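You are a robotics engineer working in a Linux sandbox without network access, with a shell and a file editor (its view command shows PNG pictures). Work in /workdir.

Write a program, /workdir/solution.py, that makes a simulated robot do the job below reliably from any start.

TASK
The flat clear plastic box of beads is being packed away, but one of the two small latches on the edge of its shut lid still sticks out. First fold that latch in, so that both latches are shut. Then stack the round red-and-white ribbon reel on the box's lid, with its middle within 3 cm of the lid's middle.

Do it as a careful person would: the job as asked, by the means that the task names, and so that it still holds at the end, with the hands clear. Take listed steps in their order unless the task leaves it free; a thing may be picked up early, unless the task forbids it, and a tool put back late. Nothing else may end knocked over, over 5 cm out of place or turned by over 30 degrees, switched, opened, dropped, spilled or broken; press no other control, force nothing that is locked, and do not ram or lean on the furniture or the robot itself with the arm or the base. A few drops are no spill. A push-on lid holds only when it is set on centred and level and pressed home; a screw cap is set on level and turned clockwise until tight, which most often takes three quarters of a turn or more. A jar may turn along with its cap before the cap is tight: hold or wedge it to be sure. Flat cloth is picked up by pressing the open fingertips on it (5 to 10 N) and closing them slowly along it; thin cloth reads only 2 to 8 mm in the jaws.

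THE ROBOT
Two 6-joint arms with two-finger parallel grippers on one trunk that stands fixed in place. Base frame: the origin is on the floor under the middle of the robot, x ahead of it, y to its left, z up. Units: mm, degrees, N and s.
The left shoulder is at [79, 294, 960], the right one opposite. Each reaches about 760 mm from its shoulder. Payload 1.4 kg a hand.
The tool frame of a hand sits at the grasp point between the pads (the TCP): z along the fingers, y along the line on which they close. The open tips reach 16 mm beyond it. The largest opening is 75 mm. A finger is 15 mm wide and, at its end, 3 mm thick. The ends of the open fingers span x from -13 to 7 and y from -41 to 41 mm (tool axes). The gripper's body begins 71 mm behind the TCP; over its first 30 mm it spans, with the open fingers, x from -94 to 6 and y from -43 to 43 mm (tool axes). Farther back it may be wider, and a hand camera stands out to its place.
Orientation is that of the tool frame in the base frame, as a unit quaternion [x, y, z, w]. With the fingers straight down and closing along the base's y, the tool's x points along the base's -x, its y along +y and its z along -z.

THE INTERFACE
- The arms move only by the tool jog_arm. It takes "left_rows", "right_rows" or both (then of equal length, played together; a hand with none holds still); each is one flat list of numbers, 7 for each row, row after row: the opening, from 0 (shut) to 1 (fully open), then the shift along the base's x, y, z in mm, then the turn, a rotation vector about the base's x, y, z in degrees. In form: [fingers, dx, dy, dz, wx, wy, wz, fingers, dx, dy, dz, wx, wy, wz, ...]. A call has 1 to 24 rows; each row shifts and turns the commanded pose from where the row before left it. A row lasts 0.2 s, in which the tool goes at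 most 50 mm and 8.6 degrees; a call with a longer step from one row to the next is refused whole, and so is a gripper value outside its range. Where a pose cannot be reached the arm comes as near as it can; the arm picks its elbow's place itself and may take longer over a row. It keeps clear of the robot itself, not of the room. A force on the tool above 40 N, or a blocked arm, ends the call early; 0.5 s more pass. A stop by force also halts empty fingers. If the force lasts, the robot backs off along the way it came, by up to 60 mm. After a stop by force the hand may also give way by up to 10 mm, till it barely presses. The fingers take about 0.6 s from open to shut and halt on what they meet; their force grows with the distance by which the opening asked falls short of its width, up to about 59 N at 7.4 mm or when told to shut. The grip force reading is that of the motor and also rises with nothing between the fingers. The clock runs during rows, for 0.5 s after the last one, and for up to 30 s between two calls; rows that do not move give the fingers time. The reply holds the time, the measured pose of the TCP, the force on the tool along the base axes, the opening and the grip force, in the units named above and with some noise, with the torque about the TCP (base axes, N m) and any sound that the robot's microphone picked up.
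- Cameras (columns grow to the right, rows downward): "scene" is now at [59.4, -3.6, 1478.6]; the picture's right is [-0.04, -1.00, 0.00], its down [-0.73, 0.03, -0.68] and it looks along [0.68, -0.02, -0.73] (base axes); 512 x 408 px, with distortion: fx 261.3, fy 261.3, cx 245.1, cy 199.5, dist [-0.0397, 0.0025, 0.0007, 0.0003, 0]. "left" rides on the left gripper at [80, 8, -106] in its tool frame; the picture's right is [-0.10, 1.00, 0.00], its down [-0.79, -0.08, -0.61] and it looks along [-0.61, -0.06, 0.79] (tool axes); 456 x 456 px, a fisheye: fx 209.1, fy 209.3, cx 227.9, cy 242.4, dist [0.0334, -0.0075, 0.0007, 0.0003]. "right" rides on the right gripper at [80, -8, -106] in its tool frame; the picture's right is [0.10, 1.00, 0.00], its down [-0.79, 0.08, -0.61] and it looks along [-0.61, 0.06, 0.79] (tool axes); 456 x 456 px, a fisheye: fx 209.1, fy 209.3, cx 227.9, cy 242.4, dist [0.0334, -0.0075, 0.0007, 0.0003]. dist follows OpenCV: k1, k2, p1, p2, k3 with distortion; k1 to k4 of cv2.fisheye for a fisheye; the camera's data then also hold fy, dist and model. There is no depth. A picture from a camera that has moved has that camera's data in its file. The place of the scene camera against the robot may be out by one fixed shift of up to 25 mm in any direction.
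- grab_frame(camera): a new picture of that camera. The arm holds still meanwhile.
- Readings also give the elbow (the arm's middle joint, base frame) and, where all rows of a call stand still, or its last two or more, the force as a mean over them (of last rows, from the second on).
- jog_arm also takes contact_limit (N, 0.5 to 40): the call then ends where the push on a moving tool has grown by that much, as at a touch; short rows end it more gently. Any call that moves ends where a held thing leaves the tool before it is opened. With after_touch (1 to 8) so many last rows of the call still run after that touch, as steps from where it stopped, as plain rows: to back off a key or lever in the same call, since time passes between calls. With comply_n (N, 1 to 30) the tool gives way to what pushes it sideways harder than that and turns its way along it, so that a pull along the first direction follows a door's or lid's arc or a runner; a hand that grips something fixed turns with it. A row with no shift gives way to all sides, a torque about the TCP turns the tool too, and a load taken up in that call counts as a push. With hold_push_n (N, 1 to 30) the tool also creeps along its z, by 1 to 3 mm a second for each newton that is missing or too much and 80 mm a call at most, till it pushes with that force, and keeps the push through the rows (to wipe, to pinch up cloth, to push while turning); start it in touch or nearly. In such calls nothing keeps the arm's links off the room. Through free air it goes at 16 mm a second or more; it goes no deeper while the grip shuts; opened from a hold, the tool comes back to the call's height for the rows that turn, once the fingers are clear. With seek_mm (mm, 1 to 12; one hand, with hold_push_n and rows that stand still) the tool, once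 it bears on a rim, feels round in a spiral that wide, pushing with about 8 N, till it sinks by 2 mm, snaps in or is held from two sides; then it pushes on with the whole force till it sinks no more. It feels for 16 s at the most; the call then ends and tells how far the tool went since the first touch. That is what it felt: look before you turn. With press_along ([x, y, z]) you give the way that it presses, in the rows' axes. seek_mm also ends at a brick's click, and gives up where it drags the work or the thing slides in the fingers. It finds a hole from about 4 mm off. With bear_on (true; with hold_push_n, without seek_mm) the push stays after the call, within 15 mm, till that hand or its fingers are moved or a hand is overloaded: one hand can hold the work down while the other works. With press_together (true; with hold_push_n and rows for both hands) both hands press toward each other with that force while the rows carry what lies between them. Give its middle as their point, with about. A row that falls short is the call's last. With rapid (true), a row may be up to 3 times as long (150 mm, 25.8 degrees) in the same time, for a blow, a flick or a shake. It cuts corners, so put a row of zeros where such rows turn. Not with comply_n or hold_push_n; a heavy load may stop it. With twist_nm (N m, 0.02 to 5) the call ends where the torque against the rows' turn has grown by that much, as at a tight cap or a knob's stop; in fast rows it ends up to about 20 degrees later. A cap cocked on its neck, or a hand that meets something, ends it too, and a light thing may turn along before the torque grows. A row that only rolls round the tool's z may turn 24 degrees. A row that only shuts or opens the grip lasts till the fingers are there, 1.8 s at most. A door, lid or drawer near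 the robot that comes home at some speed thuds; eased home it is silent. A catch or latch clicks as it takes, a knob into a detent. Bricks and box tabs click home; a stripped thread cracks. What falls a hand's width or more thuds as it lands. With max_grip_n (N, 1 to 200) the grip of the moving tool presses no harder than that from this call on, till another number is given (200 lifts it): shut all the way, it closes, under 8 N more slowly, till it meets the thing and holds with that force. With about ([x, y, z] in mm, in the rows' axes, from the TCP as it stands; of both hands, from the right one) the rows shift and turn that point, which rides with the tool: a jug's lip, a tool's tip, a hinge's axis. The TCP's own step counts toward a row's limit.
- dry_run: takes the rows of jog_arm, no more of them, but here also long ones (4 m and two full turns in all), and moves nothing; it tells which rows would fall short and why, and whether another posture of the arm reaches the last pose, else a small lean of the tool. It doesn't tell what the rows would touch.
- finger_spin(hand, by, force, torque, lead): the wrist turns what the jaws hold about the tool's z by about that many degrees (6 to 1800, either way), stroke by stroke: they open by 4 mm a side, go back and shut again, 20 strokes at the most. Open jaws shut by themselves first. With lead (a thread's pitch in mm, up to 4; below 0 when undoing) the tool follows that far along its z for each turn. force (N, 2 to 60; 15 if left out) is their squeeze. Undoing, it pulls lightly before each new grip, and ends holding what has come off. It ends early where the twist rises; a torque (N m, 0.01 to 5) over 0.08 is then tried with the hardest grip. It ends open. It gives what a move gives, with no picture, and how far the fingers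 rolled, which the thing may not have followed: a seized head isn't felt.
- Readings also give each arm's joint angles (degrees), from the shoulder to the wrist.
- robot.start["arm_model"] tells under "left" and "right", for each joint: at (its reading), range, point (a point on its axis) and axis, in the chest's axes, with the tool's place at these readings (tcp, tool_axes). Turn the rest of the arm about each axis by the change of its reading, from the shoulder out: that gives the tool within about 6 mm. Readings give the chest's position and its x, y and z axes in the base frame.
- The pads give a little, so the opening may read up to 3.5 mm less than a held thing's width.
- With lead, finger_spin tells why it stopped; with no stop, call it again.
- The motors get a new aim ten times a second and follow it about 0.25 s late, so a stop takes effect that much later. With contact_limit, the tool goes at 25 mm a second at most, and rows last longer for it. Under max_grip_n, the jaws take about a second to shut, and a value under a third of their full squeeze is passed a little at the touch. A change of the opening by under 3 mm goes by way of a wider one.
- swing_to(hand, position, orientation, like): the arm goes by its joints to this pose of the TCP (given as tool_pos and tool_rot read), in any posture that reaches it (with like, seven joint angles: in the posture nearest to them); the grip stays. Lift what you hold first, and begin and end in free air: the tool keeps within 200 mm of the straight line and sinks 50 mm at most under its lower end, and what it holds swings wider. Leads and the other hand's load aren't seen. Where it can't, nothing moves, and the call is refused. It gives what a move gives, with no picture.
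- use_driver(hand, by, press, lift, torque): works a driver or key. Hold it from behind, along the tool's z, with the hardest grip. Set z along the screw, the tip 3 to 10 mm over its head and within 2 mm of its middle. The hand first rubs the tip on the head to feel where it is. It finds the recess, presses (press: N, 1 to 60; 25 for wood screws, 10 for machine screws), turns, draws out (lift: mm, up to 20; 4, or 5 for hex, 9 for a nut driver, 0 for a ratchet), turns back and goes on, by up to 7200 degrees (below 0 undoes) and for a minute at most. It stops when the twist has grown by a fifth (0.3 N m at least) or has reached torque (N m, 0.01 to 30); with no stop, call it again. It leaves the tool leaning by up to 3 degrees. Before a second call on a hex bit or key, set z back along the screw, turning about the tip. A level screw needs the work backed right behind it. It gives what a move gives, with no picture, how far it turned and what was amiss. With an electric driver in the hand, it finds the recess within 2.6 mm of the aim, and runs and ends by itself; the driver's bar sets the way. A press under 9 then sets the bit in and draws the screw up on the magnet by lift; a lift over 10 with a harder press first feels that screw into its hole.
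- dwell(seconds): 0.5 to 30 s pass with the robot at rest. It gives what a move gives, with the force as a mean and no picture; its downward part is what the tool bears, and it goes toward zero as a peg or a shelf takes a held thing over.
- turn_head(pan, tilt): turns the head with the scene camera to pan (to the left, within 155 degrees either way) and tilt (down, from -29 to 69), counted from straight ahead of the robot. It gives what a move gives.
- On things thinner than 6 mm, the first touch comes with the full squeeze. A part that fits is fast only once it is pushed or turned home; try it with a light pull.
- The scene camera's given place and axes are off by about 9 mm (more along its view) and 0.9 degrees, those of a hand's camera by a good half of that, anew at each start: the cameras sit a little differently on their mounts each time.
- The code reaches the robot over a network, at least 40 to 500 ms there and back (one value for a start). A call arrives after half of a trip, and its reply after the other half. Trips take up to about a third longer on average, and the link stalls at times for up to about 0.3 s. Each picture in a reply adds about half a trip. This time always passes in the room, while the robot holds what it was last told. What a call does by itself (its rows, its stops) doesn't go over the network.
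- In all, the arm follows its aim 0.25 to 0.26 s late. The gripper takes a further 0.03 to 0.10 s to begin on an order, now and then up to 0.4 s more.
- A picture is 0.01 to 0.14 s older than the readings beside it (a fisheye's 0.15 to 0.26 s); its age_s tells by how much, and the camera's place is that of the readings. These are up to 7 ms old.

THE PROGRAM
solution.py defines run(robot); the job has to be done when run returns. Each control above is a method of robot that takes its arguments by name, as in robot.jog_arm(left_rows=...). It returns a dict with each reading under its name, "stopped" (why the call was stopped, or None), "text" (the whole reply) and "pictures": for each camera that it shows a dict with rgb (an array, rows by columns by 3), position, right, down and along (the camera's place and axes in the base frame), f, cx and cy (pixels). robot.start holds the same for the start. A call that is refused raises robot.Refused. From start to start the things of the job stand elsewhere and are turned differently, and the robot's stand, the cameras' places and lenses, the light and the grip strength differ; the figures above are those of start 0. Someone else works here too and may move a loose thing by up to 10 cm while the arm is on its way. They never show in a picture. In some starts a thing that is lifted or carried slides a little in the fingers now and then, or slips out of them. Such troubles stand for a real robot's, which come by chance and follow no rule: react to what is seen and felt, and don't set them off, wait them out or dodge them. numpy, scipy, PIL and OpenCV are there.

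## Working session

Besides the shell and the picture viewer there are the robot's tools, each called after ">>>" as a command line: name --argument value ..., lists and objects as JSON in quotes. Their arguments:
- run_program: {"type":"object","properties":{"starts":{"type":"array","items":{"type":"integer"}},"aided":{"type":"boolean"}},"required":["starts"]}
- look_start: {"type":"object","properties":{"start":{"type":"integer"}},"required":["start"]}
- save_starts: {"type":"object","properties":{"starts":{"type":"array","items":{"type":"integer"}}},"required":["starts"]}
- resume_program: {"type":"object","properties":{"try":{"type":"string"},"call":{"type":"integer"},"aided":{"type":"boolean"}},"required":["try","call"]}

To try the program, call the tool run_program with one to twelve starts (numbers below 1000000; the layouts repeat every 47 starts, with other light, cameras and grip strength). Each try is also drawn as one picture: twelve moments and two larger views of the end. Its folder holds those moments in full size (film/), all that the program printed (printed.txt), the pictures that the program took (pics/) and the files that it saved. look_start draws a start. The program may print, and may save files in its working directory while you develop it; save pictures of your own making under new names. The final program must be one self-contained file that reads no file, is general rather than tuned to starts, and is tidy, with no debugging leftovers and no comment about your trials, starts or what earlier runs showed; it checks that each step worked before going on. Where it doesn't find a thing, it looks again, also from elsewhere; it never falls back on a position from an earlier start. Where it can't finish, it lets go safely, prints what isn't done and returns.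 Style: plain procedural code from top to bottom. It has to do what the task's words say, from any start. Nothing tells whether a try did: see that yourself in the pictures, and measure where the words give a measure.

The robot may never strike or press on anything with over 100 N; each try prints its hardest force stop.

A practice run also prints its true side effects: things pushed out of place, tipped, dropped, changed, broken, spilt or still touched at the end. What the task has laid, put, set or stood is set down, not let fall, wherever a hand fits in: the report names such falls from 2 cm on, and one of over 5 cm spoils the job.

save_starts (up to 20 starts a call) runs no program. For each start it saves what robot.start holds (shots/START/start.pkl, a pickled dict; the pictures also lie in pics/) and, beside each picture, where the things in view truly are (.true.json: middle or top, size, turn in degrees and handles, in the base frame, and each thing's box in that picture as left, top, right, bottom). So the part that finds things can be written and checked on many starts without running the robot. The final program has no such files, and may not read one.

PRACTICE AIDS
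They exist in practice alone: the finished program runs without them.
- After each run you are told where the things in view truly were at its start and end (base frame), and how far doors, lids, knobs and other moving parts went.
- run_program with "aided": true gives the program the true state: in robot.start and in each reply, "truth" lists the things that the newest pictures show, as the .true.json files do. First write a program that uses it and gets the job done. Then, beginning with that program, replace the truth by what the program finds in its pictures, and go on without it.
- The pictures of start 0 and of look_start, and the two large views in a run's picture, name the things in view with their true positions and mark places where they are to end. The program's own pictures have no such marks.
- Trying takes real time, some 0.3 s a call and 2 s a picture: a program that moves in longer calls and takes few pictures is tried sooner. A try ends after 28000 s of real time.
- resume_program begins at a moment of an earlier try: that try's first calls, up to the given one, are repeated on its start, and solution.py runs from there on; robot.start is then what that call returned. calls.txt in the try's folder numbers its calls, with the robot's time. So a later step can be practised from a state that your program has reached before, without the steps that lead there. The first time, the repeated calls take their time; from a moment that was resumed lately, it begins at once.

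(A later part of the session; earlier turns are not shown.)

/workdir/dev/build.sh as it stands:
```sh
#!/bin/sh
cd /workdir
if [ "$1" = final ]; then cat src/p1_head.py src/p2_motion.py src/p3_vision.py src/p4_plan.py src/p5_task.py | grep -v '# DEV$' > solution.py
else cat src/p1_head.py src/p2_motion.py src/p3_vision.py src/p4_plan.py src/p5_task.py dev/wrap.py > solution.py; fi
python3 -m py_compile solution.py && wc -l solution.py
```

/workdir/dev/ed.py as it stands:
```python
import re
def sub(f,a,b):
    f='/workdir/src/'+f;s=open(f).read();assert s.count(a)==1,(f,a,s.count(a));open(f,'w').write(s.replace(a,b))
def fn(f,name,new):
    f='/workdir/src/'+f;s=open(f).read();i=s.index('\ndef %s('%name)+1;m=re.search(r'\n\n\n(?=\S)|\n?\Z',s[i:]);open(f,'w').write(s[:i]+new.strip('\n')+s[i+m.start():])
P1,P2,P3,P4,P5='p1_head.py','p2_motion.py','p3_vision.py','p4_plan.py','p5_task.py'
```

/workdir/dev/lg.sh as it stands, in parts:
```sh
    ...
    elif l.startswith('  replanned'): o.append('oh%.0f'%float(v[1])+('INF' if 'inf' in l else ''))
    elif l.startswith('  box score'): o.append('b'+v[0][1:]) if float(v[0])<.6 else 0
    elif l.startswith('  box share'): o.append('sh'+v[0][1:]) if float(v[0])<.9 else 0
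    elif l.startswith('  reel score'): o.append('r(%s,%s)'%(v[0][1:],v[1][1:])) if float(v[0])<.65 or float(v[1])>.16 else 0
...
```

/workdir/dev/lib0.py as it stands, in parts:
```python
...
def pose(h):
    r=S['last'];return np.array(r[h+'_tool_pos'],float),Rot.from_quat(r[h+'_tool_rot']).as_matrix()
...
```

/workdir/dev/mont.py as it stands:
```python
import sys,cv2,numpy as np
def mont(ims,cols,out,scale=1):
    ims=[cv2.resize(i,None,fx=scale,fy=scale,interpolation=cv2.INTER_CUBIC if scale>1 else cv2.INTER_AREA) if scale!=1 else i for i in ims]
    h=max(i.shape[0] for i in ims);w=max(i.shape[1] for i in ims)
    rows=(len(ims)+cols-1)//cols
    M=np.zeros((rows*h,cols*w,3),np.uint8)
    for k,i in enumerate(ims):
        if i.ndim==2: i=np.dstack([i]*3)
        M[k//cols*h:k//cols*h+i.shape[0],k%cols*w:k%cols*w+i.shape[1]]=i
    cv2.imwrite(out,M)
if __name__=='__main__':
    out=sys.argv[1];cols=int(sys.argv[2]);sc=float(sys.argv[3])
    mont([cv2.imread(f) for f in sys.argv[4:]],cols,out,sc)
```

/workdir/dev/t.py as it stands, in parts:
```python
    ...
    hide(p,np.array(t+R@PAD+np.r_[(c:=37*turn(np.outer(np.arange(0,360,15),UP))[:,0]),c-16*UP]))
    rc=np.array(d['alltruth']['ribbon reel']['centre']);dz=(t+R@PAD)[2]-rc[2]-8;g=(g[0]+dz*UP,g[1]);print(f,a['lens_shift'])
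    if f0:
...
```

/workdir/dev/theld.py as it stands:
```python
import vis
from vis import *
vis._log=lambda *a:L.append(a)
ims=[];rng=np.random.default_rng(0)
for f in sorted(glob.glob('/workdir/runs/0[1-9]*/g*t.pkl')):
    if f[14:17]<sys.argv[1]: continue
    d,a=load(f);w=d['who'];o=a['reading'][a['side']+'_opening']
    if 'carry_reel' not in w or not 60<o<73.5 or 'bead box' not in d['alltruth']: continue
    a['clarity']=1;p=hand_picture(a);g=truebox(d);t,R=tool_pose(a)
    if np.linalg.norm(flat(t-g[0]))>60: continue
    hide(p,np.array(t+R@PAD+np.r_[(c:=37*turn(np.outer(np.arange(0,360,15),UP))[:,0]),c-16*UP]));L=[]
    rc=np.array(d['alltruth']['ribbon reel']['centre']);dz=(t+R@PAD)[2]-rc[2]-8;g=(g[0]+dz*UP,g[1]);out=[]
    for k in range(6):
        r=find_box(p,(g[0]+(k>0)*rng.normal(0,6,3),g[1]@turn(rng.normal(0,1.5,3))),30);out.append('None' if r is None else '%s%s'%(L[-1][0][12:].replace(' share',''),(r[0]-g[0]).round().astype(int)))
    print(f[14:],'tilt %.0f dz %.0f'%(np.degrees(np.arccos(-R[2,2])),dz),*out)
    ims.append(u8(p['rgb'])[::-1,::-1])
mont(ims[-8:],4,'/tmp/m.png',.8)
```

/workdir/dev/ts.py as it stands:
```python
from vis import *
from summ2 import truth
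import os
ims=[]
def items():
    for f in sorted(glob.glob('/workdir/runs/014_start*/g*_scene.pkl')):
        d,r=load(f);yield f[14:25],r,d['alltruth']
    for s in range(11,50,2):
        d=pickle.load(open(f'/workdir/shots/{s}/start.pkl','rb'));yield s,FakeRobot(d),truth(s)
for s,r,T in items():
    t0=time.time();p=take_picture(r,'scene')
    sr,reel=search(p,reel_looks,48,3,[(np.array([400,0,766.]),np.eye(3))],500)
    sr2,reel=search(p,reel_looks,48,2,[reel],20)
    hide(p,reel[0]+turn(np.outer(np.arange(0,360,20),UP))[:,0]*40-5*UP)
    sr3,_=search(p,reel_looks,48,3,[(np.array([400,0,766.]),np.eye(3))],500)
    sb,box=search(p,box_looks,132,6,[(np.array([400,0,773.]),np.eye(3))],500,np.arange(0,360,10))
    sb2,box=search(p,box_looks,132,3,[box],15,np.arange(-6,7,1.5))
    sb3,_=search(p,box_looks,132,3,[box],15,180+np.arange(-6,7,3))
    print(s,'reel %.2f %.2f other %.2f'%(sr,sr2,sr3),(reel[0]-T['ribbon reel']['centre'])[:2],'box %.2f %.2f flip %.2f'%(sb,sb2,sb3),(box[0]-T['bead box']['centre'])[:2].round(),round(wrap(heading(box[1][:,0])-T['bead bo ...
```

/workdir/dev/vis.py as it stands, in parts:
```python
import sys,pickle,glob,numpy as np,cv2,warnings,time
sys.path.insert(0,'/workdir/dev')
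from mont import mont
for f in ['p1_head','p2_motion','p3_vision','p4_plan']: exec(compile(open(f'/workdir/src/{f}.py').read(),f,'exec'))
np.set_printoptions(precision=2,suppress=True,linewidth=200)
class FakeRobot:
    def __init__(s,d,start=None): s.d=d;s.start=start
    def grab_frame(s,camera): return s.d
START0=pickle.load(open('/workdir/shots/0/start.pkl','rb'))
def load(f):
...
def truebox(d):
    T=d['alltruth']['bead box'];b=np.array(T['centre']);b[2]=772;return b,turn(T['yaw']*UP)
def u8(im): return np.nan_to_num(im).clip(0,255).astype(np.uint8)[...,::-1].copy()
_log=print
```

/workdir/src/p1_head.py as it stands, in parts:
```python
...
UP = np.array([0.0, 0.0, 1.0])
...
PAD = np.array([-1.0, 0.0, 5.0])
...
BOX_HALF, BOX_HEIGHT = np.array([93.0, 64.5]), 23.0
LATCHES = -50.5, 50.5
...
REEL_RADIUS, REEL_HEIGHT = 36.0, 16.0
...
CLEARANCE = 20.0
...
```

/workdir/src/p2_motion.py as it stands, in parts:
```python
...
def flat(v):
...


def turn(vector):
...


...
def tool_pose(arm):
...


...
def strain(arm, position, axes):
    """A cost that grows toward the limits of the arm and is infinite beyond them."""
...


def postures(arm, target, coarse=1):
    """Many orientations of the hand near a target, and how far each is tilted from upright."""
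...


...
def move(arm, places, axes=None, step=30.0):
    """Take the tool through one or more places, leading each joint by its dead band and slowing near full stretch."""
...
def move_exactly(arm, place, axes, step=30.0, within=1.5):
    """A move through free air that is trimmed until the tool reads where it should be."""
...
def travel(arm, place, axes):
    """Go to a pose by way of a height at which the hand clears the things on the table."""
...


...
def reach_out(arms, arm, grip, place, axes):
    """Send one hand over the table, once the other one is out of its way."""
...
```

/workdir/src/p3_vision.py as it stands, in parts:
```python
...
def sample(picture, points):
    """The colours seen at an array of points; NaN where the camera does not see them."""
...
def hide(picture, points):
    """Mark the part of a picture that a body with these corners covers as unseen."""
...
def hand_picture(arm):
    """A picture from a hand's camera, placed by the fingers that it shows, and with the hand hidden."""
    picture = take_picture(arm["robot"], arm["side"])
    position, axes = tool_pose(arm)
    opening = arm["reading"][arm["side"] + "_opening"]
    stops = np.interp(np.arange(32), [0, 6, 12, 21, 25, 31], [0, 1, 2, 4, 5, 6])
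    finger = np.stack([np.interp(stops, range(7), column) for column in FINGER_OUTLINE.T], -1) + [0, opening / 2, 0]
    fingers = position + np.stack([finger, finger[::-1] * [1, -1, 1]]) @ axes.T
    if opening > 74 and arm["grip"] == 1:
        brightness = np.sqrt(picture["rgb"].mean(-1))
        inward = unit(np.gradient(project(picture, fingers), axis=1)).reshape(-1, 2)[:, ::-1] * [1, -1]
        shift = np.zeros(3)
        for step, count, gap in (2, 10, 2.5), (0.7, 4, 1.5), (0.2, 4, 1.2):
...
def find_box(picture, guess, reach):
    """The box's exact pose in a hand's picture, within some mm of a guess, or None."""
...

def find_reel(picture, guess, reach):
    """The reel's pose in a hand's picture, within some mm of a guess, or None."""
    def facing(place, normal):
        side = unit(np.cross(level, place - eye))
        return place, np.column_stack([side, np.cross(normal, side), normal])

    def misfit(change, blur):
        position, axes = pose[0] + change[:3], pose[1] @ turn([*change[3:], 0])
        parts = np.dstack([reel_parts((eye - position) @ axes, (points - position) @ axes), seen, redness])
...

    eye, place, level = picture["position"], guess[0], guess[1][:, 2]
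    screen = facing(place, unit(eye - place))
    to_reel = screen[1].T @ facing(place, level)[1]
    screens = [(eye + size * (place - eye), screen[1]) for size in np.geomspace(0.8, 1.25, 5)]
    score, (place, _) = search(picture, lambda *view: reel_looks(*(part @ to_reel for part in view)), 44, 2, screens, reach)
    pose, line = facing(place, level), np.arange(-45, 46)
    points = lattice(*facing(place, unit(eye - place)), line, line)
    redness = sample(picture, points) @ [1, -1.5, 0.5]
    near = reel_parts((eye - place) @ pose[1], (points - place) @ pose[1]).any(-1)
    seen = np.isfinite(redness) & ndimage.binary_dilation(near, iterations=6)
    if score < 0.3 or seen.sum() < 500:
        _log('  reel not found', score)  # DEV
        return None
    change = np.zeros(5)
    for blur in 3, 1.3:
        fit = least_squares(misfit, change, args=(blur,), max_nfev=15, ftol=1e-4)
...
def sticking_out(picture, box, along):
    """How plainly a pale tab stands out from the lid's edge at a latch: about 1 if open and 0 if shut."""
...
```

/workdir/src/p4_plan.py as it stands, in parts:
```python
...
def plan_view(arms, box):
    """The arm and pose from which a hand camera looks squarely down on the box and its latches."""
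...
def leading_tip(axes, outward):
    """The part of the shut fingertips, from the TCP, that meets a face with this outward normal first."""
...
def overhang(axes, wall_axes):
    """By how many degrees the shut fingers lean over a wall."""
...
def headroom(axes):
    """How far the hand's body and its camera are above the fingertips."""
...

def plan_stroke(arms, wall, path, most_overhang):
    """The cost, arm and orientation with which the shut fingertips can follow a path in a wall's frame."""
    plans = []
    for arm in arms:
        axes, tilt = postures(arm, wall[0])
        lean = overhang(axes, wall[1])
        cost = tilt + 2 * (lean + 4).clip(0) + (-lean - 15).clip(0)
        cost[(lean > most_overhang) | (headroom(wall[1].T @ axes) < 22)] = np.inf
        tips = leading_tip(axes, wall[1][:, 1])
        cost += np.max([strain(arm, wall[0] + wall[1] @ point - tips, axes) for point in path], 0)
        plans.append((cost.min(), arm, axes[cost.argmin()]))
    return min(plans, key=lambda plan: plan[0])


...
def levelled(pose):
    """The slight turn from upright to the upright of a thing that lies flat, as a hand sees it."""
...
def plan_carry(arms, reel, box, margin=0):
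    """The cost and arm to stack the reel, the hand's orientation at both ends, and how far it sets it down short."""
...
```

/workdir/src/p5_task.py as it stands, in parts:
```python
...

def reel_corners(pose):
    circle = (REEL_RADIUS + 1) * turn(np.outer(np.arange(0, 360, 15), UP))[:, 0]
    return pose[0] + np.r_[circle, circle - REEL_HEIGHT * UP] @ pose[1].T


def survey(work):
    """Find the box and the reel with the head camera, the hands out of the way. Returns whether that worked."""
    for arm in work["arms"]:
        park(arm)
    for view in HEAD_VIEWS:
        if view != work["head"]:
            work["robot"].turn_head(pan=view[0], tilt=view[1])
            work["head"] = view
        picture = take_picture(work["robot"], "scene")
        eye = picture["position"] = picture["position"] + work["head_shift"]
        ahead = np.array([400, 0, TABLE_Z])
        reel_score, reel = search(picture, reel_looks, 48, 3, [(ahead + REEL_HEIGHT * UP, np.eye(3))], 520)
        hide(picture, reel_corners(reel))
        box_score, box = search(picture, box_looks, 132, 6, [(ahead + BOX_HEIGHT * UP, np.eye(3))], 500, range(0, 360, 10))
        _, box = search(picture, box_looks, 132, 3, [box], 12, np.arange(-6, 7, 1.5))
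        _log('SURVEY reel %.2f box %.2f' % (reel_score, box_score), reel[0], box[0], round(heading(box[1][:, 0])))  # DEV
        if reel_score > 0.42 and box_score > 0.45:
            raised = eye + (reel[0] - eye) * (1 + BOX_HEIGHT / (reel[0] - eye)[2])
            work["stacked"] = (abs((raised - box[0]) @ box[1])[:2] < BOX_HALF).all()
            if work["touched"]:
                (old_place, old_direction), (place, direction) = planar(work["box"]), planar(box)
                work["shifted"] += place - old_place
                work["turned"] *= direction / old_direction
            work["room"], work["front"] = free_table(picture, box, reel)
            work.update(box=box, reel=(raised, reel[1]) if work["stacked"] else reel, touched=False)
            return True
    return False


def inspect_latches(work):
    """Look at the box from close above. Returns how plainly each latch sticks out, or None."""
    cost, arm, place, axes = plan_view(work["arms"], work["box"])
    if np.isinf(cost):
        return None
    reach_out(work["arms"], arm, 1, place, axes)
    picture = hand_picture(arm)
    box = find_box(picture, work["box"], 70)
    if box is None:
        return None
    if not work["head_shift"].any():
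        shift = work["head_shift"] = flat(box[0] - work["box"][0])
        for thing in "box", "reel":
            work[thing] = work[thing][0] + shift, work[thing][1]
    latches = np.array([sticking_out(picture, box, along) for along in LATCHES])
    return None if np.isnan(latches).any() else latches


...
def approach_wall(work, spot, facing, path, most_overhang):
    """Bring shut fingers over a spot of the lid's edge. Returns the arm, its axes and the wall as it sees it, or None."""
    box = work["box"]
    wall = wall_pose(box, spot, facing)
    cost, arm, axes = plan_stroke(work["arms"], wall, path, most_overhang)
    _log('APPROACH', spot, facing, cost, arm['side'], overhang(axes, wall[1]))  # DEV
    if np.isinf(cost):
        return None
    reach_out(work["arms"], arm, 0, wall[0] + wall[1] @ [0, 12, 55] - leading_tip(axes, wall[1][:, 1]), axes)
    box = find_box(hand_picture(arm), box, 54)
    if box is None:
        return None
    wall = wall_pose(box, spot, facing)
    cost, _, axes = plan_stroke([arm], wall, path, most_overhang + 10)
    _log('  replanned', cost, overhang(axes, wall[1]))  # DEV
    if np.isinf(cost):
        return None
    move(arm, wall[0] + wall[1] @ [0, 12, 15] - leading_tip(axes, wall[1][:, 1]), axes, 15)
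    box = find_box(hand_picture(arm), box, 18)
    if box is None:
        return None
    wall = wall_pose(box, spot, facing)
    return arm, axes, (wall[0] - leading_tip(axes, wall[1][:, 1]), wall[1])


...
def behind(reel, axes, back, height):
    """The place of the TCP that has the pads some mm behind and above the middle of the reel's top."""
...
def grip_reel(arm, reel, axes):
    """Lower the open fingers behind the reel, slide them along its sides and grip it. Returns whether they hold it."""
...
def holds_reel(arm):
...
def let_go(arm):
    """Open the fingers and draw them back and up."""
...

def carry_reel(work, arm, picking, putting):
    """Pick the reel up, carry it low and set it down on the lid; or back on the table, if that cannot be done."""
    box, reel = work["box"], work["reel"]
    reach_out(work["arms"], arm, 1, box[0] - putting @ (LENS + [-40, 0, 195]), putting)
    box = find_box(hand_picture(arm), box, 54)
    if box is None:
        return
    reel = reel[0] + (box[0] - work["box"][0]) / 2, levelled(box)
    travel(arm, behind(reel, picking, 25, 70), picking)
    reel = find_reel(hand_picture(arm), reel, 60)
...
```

View /tmp/m.png

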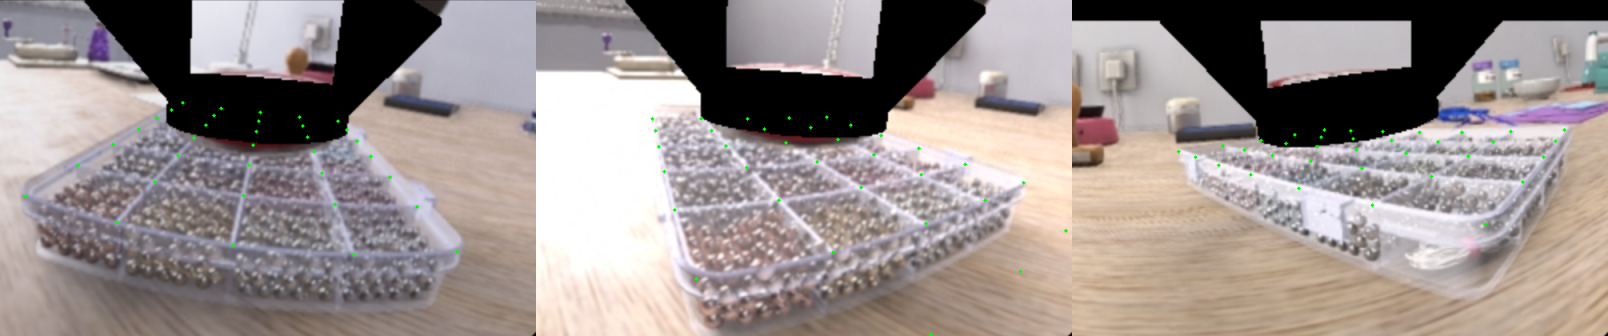

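```bash
cd /workdir/dev; cat > treel.py <<'E'
import vis
from vis import *
vis._log=lambda *a:L.append(a)
src=open('/workdir/src/p3_vision.py').read();i=src.index('def find_reel');src=src[i:src.index('\n\n\ndef ',i)]
old='redness = sample(picture, points) @ [1, -1.5, 0.5]'
fs={'cur':find_reel}
if old in src:
    exec(src.replace(old,'red, green, blue = np.moveaxis(sample(picture, points), -1, 0)\n    redness = (red - 1.1 * np.maximum(1.5 * green - 0.5 * blue, blue)).clip(0)').replace('def find_reel','def f2'),vis.__dict__);fs['new']=vis.f2
rng=np.random.default_rng(0)
for f in sorted(glob.glob('/workdir/runs/0[1-9]*/g*t.pkl')):
    if f[14:17]<sys.argv[1]: continue
    d,a=load(f);w=d['who'];o=a['reading'][a['side']+'_opening']
    if 'reel' not in w or 60<o<73.5 or 'ribbon reel' not in d['alltruth']: continue
    t,R=tool_pose(a);c=np.array(d['alltruth']['ribbon reel']['centre'])+8*UP
    if np.linalg.norm(flat(t-c))>55: continue
    a['clarity']=1;p=hand_picture(a);low=t[2]-c[2]<50;g=(c+rng.normal(0,3 if low else 8,3)+4*UP,np.eye(3));out=[]
    for k,fn in fs.items():
        L=[];r=fn(p,g,25 if low else 54);out+=[L[-1][0][7:],'None' if r is None else (r[0]-c).round(1),'' if r is None else (r[1][:2,2]*57).round()]
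    print(f[14:-4],'L' if low else 'H','%.0f'%np.degrees(np.arccos(-R[2,2])),*out)
E
python3 treel.py 020
```

```text
020_start1/g026_left H 41 score 0.74 rest 0.01 [ 2.5 -5.8  6.2] [-2. -1.] score 0.74 rest 0.02 [ 2.5 -5.8  6.2] [-2. -1.]
020_start1/g028_left H 42 score 0.77 rest 0.01 [ 0.7 -5.6 -0.2] [-2. -1.] score 0.77 rest 0.01 [ 0.7 -5.6 -0.3] [-2. -1.]
020_start1/g040_left H 47 score 0.83 rest 0.06 [ 2.2 -4.7  2.9] [-2. -1.] score 0.83 rest 0.04 [ 2.2 -4.7  2.9] [-2. -1.]
020_start1/g042_left L 48 score 0.86 rest 0.12 [ 3.4 -6.2  3.2] [-3. -1.] score 0.86 rest 0.09 [ 3.5 -6.3  3.1] [-3. -1.]
020_start13/g030_left H 49 score 0.83 rest 0.08 [  8.7  11.4 -14.6] [-0. -5.] score 0.83 rest 0.06 [  8.6  11.5 -14.5] [-0. -5.]
020_start13/g032_left L 44 score 0.84 rest 0.13 [  8.6   3.6 -14.3] [-0. -5.] score 0.84 rest 0.10 [  8.2   3.9 -14.2] [-0. -5.]
020_start4/g025_left H 47 score 0.82 rest 0.06 [ 0.6 -3.5  5. ] [-1.  1.] score 0.82 rest 0.05 [ 0.5 -3.4  5. ] [-1.  1.]
020_start4/g027_left L 49 score 0.84 rest 0.13 [ 2.6 -3.3  4.8] [-2.  2.] score 0.84 rest 0.10 [ 1.8 -2.7  5. ] [-2.  2.]
023_start113/g030_right H 30 score 0.80 rest 0.02 [ 0.2 -2.  -3. ] [1. 1.] score 0.80 rest 0.01 [ 0.1 -2.  -3. ] [1. 1.]
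023_start113/g032_right L 31 score 0.78 rest 0.02 [ 0.5  1.8 -1.6] [1. 1.] score 0.78 rest 0.01 [ 0.5  1.8 -1.6] [1. 1.]
023_start113/g041_right H 33 score 0.76 rest 0.03 [ 0.7 -2.2 -3.5] [1. 1.] score 0.76 rest 0.02 [ 0.7 -2.2 -3.5] [1. 1.]
023_start113/g043_right L 31 score 0.85 rest 0.03 [ 0.2  1.2 -3.1] [1. 1.] score 0.85 rest 0.01 [ 0.   1.1 -3. ] [1. 1.]
023_start114/g036_right H 48 score 0.74 rest 0.08 [2.2 0.1 4.1] [-1.  1.] score 0.74 rest 0.05 [2.  0.1 4.2] [-1.  1.]
023_start114/g038_right L 48 score 0.74 rest 0.40 None  score 0.74 rest 0.14 [-0.2  0.6  3.8] [0. 1.]
023_start114/g070_right H 27 score 0.77 rest 0.02 [2.9 4.8 4.7] [-2.  2.] score 0.77 rest 0.01 [2.9 4.9 4.5] [-2.  2.]
023_start114/g072_right L 26 not found None  not found None 
023_start115/g028_right H 26 score 0.76 rest 0.03 [1.  1.7 0. ] [ 0. -1.] score 0.76 rest 0.01 [ 1.1  1.6 -0.1] [ 0. -1.]
023_start115/g036_right H 41 score 0.73 rest 0.05 [1.7 3.4 0.6] [ 0. -1.] score 0.73 rest 0.04 [1.7 3.4 0.5] [ 0. -1.]
023_start115/g038_right H 40 score 0.79 rest 0.06 [ 2.6 -0.2  1.2] [ 0. -1.] score 0.79 rest 0.05 [ 2.7 -0.2  1.1] [ 0. -1.]
023_start115/g049_left H 42 score 0.81 rest 0.05 [-1.  -3.2  2. ] [0. 1.] score 0.81 rest 0.04 [-1.2 -3.1  2. ] [0. 1.]
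023_start115/g052_left L 38 score 0.81 rest 0.08 [-2.1 -3.2  2.1] [0. 1.] score 0.81 rest 0.06 [-2.3 -3.1  2.2] [0. 1.]
023_start124/g057_right H 26 score 0.83 rest 0.01 [1.1 0.8 0.9] [-0.  2.] score 0.83 rest 0.01 [1.  0.8 0.7] [-0.  1.]
023_start124/g059_right L 25 score 0.79 rest 0.01 [ 2.2 -1.4  0.9] [-0.  2.] score 0.79 rest 0.02 [ 2.2 -1.4  0.8] [0. 2.]
023_start124/g071_left H 42 score 0.85 rest 0.03 [ -3.4 -17.8  15.4] [-2.  5.] score 0.85 rest 0.03 [ -3.3 -18.   15.2] [-2.  5.]
023_start124/g073_left L 37 score 0.83 rest 0.06 [ -6.7 -15.7  12.7] [-2.  4.] score 0.83 rest 0.06 [ -6.6 -15.8  12.6] [-2.  4.]
023_start128/g088_right H 21 score 0.75 rest 0.02 [2.3 2.2 7.5] [-3. -0.] score 0.75 rest 0.01 [2.3 2.3 7.2] [-3. -0.]
023_start128/g097_right H 0 score 0.78 rest 0.02 [1.8 0.9 3.2] [-2.  0.] score 0.78 rest 0.01 [1.8 1.  3. ] [-2.  0.]
023_start128/g099_right H 0 score 0.79 rest 0.02 [1.2 0.9 4. ] [-2.  0.] score 0.79 rest 0.01 [1.1 1.  3.8] [-2. -0.]
023_start128/g111_left H 47 score 0.82 rest 0.05 [-3.3 -8.   7.1] [-1.  2.] score 0.82 rest 0.04 [-3.3 -7.9  7.1] [-1.  2.]
023_start128/g113_left L 41 score 0.86 rest 0.09 [-4.  -7.9  6.3] [-1.  2.] score 0.86 rest 0.07 [-4.  -7.8  6.3] [-1.  2.]
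023_start137/g089_right H 26 score 0.72 rest 0.01 [-1.8  0.8 -1.5] [ 1. -1.] score 0.72 rest 0.00 [-1.8  0.8 -1.5] [ 1. -1.]
023_start137/g091_right H 26 score 0.78 rest 0.01 [-1.1  1.  -1.3] [ 1. -0.] score 0.78 rest 0.01 [-1.1  1.  -1.4] [ 1. -0.]
023_start137/g102_left H 48 score 0.85 rest 0.06 [ 1.  -3.2  3.3] [-1.  0.] score 0.85 rest 0.05 [ 0.9 -3.   3.4] [-1.  0.]
023_start137/g104_left L 48 score 0.85 rest 0.14 [ 0.6 -5.1  4.5] [-2.  1.] score 0.85 rest 0.11 [ 0.4 -4.9  4.6] [-2.  0.]
023_start140/g037_right H 27 score 0.74 rest 0.04 [4.1 6.5 5.7] [-2. -0.] score 0.74 rest 0.02 [4.2 6.5 5.6] [-2. -0.]
023_start140/g039_right H 27 score 0.74 rest 0.03 [3.8 6.8 6. ] [-2. -0.] score 0.74 rest 0.01 [3.8 6.9 5.9] [-2. -0.]
023_start140/g050_right H 15 score 0.78 rest 0.03 [2.2 7.6 3.8] [-2. -1.] score 0.78 rest 0.01 [2.2 7.6 3.6] [-2. -1.]
023_start140/g052_right H 15 score 0.75 rest 0.02 [1.5 7.8 4.3] [-2. -0.] score 0.75 rest 0.01 [1.5 7.9 4.2] [-2. -0.]
023_start140/g064_left H 48 score 0.77 rest 0.06 [-1.7 -7.3  7.3] [-1.  2.] score 0.77 rest 0.05 [-1.7 -7.3  7.2] [-1.  2.]
023_start140/g067_left L 50 score 0.85 rest 0.16 [-0.3 -7.4  6.5] [-2.  2.] score 0.85 rest 0.12 [-0.5 -7.2  6.6] [-2.  2.]
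023_start99/g029_right H 31 score 0.76 rest 0.01 [ 0.   2.1 -3.8] [0. 1.] score 0.76 rest 0.00 [ 0.   2.1 -3.9] [0. 1.]
023_start99/g031_right L 30 score 0.73 rest 0.01 [ 1.1  1.6 -3.8] [0. 1.] score 0.73 rest 0.00 [ 1.1  1.6 -3.9] [0. 1.]
023_start99/g042_left H 44 score 0.82 rest 0.09 [ 2.5 -8.8  9.2] [-3.  2.] score 0.82 rest 0.08 [ 2.4 -8.7  9.2] [-2.  2.]
023_start99/g044_left L 43 score 0.80 rest 0.16 [ 1.5 -8.5  9. ] [-3.  2.] score 0.80 rest 0.13 [ 1.5 -8.5  9. ] [-2.  2.]
```

```bash
cd /workdir; grep -B3 -A8 -E '^72 ' runs/023_start114/dev.log | cut -c1-220; python3 dev/cam.py /tmp/m.png 2 1 0,0,456,456 runs/023_start114/g070_right.pkl runs/023_start114/g072_right.pkl
```

```text
70 GRAB right stack_reel>slide_reel>drag>hand_picture
  reel score 0.80 rest 0.02 [ 698.9 -199.2  770.6] [-1.9  1.4] [-0.4 -0.4  1.9]
71 170.0 r stack_reel>slide_reel>drag [687.9, -201.1, 815.8] F [-8.9, -1.3, 0.7] o 0.0 37.5 | 0.1 [728.0, -2.0, 760.0] 93.0 [683.0, -194.0, 758.0] 0
72 GRAB right stack_reel>slide_reel>drag>hand_picture
  reel score 0.78 rest 0.01 [ 694.8 -196.2  770.5] [-1.9  1.6] [-0.1  1.3 -1. ]
73 172.0 r stack_reel>slide_reel>drag [687.6, -197.4, 781.1] F [-0.7, -0.4, 1.6] o 0.0 37.5 | 0.1 [728.0, -2.0, 760.0] 93.0 [635.0, -158.0, 758.0] 0
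74 174.8 r stack_reel>slide_reel>drag [633.6, -168.9, 769.7] F [8.2, 1.2, -1.4] o 0.0 37.4 | 0.1 [728.0, -2.0, 760.0] 93.0 [593.0, -135.0, 758.0] 0
75 176.0 r stack_reel>slide_reel>drag [633.1, -166.5, 768.3] F [-8.3, -2.2, 1.7] o 0.0 37.1 | 0.1 [728.0, -2.0, 760.0] 93.0 [593.0, -133.0, 758.0] 0
  missed [ 3.9 -0.2 17.5]
76 177.4 r stack_reel>slide_reel>drag [631.4, -169.8, 792.6] F [2.9, 1.7, -3.1] o 0.0 37.2 | 0.1 [728.0, -2.0, 760.0] 93.0 [593.0, -133.0, 758.0] 0
77 178.4 r stack_reel>survey>park>travel [628.5, -170.8, 845.7] F [-4.3, -1.0, -2.5] o 0.0 37.2 | 0.1 [728.0, -2.0, 760.0] 93.0 [593.0, -133.0, 758.0] 0
78 183.8 r stack_reel>survey>park>travel [368.9, -404.9, 934.7] F [7.1, -1.0, 0.8] o 0.0 37.1 | 0.1 [728.0, -2.0, 760.0] 93.0 [593.0, -133.0, 758.0] 0
```

View /tmp/m.png

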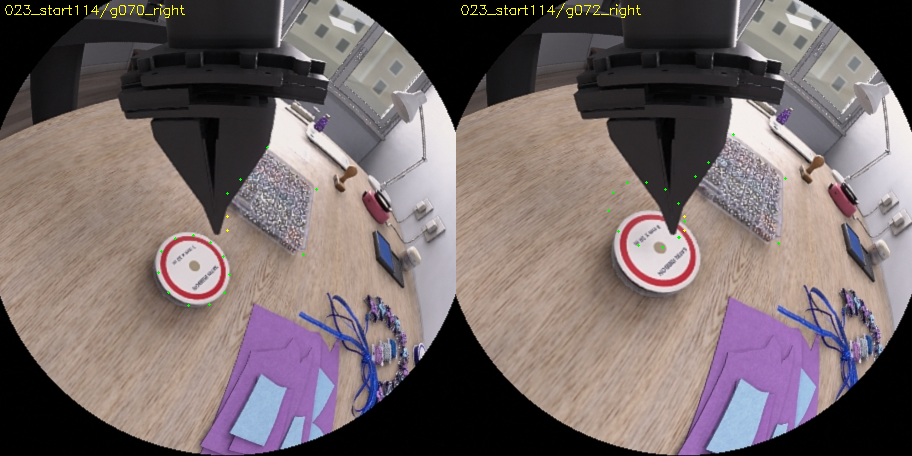

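```bash
cd /workdir/dev; python3 - <<'E'
from ed import *
sub(P3,'    redness = sample(picture, points) @ [1, -1.5, 0.5]\n','    red, green, blue = np.moveaxis(sample(picture, points), -1, 0)\n    redness = (red - 1.1 * np.maximum(1.5 * green - 0.5 * blue, blue)).clip(0)\n')
fn(P5,'reel_corners','''
def hide_reel(picture, pose, margin):
    circle = (REEL_RADIUS + margin) * turn(np.outer(np.arange(0, 360, 15), UP))[:, 0]
    hide(picture, pose[0] + np.r_[circle + margin * UP, circle - (REEL_HEIGHT + margin) * UP] @ pose[1].T)
''')
sub(P5,"hide(picture, reel_corners(reel))","hide_reel(picture, reel, 1)")
fn(P5,'inspect_latches','''
def view_box(work, arms):
    """Look at the box from close above with one of these arms. Returns the picture and the box's pose, or None."""
    cost, arm, place, axes = plan_view(arms, work["box"])
    if np.isinf(cost):
        return None, None
    reach_out(work["arms"], arm, 1, place, axes)
    picture = hand_picture(arm)
    return picture, find_box(picture, work["box"], 60)


def inspect_latches(work):
    """How plainly each latch is seen to stick out, or None. The first look also corrects the head camera's place."""
    picture, box = view_box(work, work["arms"])
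    if box is None:
        return None
    if not work["head_shift"].any():
        shift = work["head_shift"] = flat(box[0] - work["box"][0])
        for thing in "box", "reel":
            work[thing] = work[thing][0] + shift, work[thing][1]
    latches = np.array([sticking_out(picture, box, along) for along in LATCHES])
    return None if np.isnan(latches).any() else latches
''')
fn(P5,'carry_reel','''
def carry_reel(work, arm, picking):
    """Pick the reel up, carry it low and set it down on the lid; or back on the table, if that cannot be done."""
    _, box = view_box(work, [arm])
    if box is None:
        return
    reel = work["reel"][0] + (box[0] - work["box"][0]) / 2, levelled(box)
    travel(arm, behind(reel, picking, 25, 70), picking)
    reel = find_reel(hand_picture(arm), reel, 60)
    if reel is None:
        return
    cost, _, picking, putting, short = plan_carry([arm], reel, box)
    _log('  carry', cost, np.degrees(np.arccos([-picking[2, 2], -putting[2, 2]])), short)  # DEV
    if np.isinf(cost):
        return
    if grip_reel(arm, reel, picking):
        picked_at = tool_pose(arm)[0]
        lifted = picked_at + (BOX_HEIGHT + CLEARANCE) * UP
        over_lid = (REEL_HEIGHT + CLEARANCE) * UP - short - putting @ PAD
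        if (move_exactly(arm, lifted, picking, 10, 6) and holds_reel(arm)
                and move(arm, box[0] + over_lid, putting, 20) and holds_reel(arm)):
            picture, (position, axes) = hand_picture(arm), tool_pose(arm)
            hide_reel(picture, (position + axes @ PAD, axes @ picking.T), 6)
            above = (find_box(picture, box, 30) or box)[0] + over_lid
            move(arm, [above - 8 * UP, above - (CLEARANCE + 7) * UP], putting, 6)
            _log('  set down', tool_pose(arm)[0] - above + 20 * UP)  # DEV
        elif holds_reel(arm):
            move(arm, [lifted, picked_at - 4 * UP], picking, 12)
    let_go(arm)
''')
sub(P5,"carry_reel(work, arm, picking, putting)\n        else","carry_reel(work, arm, picking)\n        else")
fn(P4,'plan_stroke','''
def plan_stroke(arms, wall, path, most_overhang, near=None):
    """The cost, arm and orientation with which the shut fingertips can follow a path in a wall's frame."""
    plans = []
    for arm in arms:
        axes, tilt = postures(arm, wall[0])
        lean = overhang(axes, wall[1])
        cost = tilt + 2 * (lean + 4).clip(0) + (-lean - 15).clip(0)
        if near is not None:
            cost += (np.degrees(Rotation.from_matrix(axes @ near.T).magnitude()) - 25).clip(0)
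        cost[(lean > most_overhang) | (headroom(wall[1].T @ axes) < 22)] = np.inf
        tips = leading_tip(axes, wall[1][:, 1])
        cost += np.max([strain(arm, wall[0] + wall[1] @ point - tips, axes) for point in path], 0)
        plans.append((cost.min(), arm, axes[cost.argmin()]))
    return min(plans, key=lambda plan: plan[0])
''')
sub(P5,"plan_stroke([arm], wall, path, most_overhang + 10)","plan_stroke([arm], wall, path, most_overhang + 10, near=axes)")
s=open('theld.py').read().replace("(c:=37*turn(np.outer(np.arange(0,360,15),UP))[:,0]),c-16*UP","(c:=42*turn(np.outer(np.arange(0,360,15),UP))[:,0])+6*UP,c-22*UP");open('theld.py','w').write(s)
s=open('lg.sh').read()
s=s.replace("""    elif l.startswith('  box score'): o.append('b'+v[0][1:]) if float(v[0])<.6 else 0
""","""    elif l.startswith('  box score'): o.append('b'+v[0][1:]+','+v[1]) if float(v[0])<.55 or float(v[1])<.9 else 0
    elif l.startswith('  box none'): o.append('NOBOX')
""");open('lg.sh','w').write(s)
E
python3 theld.py 016 | cut -c1-130; cd ..; dev/build.sh; cd dev; python3 ts.py | cut -c1-120 | awk 'NR%3==0'
```

```text
016_start34/g215_right.pkl tilt 53 dz 15 0.58 1.00[-4 17  4] 0.56 0.81[-4 17  2] 0.58 1.00[-4 17  4] 0.58 1.00[-4 17  4] 0.58 1.00
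016_start6/g044_left.pkl tilt 22 dz -7 0.51 1.00[-1  6  4] 0.51 1.00[-1  6  4] 0.51 1.00[-1  6  4] 0.51 1.00[-1  6  4] 0.51 1.00[-
016_start8/g136_right.pkl tilt 53 dz 19 None 0.44 0.94[-6 19  1] 0.44 0.94[-6 19  1] 0.44 1.00[-6 19  1] None None
020_start1/g049_left.pkl tilt 48 dz 2 0.68 0.96[5 3 2] 0.68 0.96[5 3 2] 0.68 0.96[5 3 2] 0.68 0.96[5 3 2] 0.68 0.96[5 3 2] 0.68 0.
020_start13/g038_left.pkl tilt 53 dz -17 None None None None None None
020_start4/g034_left.pkl tilt 48 dz 5 0.66 1.00[4 0 2] 0.66 1.00[4 0 2] 0.66 1.00[4 0 2] 0.66 1.00[4 0 2] 0.66 1.00[4 0 2] 0.66 1.
023_start113/g050_right.pkl tilt 31 dz 3 0.71 1.00[ 1 -2 -1] 0.71 1.00[ 0 -2  0] 0.71 1.00[ 0 -2 -1] 0.71 1.00[ 0 -2 -1] 0.71 1.00
023_start115/g059_left.pkl tilt 37 dz 2 0.72 1.00[2 3 2] 0.72 1.00[2 3 2] 0.72 1.00[2 3 2] 0.72 1.00[2 3 2] 0.72 1.00[2 3 2] 0.72 
023_start124/g082_left.pkl tilt 36 dz 12 0.71 1.00[ 0 -6  1] 0.71 1.00[ 0 -6  1] 0.71 1.00[ 0 -6  1] 0.71 1.00[ 0 -6  1] 0.71 1.00
023_start128/g120_left.pkl tilt 40 dz 5 0.61 1.00[0 0 3] 0.61 1.00[0 0 3] 0.61 1.00[0 0 3] 0.61 1.00[0 0 2] 0.61 1.00[0 0 3] 0.61 
023_start137/g110_left.pkl tilt 48 dz 4 0.61 1.00[ 0 -3  2] 0.61 1.00[ 0 -3  2] 0.61 1.00[ 0 -3  2] 0.61 1.00[ 0 -3  2] 0.61 1.00[
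023_start140/g076_left.pkl tilt 59 dz 10 0.47 0.92[ 5 -1 -2] 0.47 0.92[ 5 -2 -2] 0.47 0.92[ 5 -1 -2] 0.47 0.92[ 5 -2 -2] 0.47 0.92
023_start99/g052_left.pkl tilt 42 dz 12 0.64 1.00[ 6  0 -2] 0.64 1.00[ 6  0 -2] 0.64 1.00[ 6  0 -2] 0.64 1.00[ 6  0 -2] 0.64 1.00[
1046 solution.py
014_start10 reel 0.72 0.68 other 0.34 [-13.  -3.] box 0.68 0.67 flip 0.18 [-15.  -6.] 0 1.0
014_start5/ reel 0.61 0.57 other 0.35 [-20.  21.] box 0.68 0.67 flip 0.19 [-12.  11.] 1 1.0
014_start8/ reel 0.58 0.58 other 0.33 [ 3. -3.] box 0.76 0.75 flip 0.29 [-1. -5.] 1 1.0
13 reel 0.21 0.21 other 0.19 [ 247. -145.] box 0.71 0.71 flip 0.24 [-16. -35.] -2 1.0
19 reel 0.40 0.39 other 0.20 [-12.   9.] box 0.67 0.67 flip 0.19 [-11.   4.] 0 1.1
25 reel 0.14 0.08 other 0.14 [-128. -162.] box 0.49 0.46 flip 0.21 [-439. -392.] -48 1.0
31 reel 0.22 0.21 other 0.28 [-145.  486.] box 0.58 0.56 flip 0.09 [21.  7.] 1 1.0
37 reel 0.19 0.19 other 0.19 [-141.  117.] box 0.62 0.61 flip 0.13 [4. 8.] -2 1.0
43 reel 0.39 0.38 other 0.22 [ 4. -4.] box 0.60 0.60 flip 0.17 [  2. -12.] 0 1.0
49 reel 0.27 0.28 other 0.21 [ 369. -110.] box 0.54 0.53 flip 0.09 [-17. -30.] -2 0.8
```

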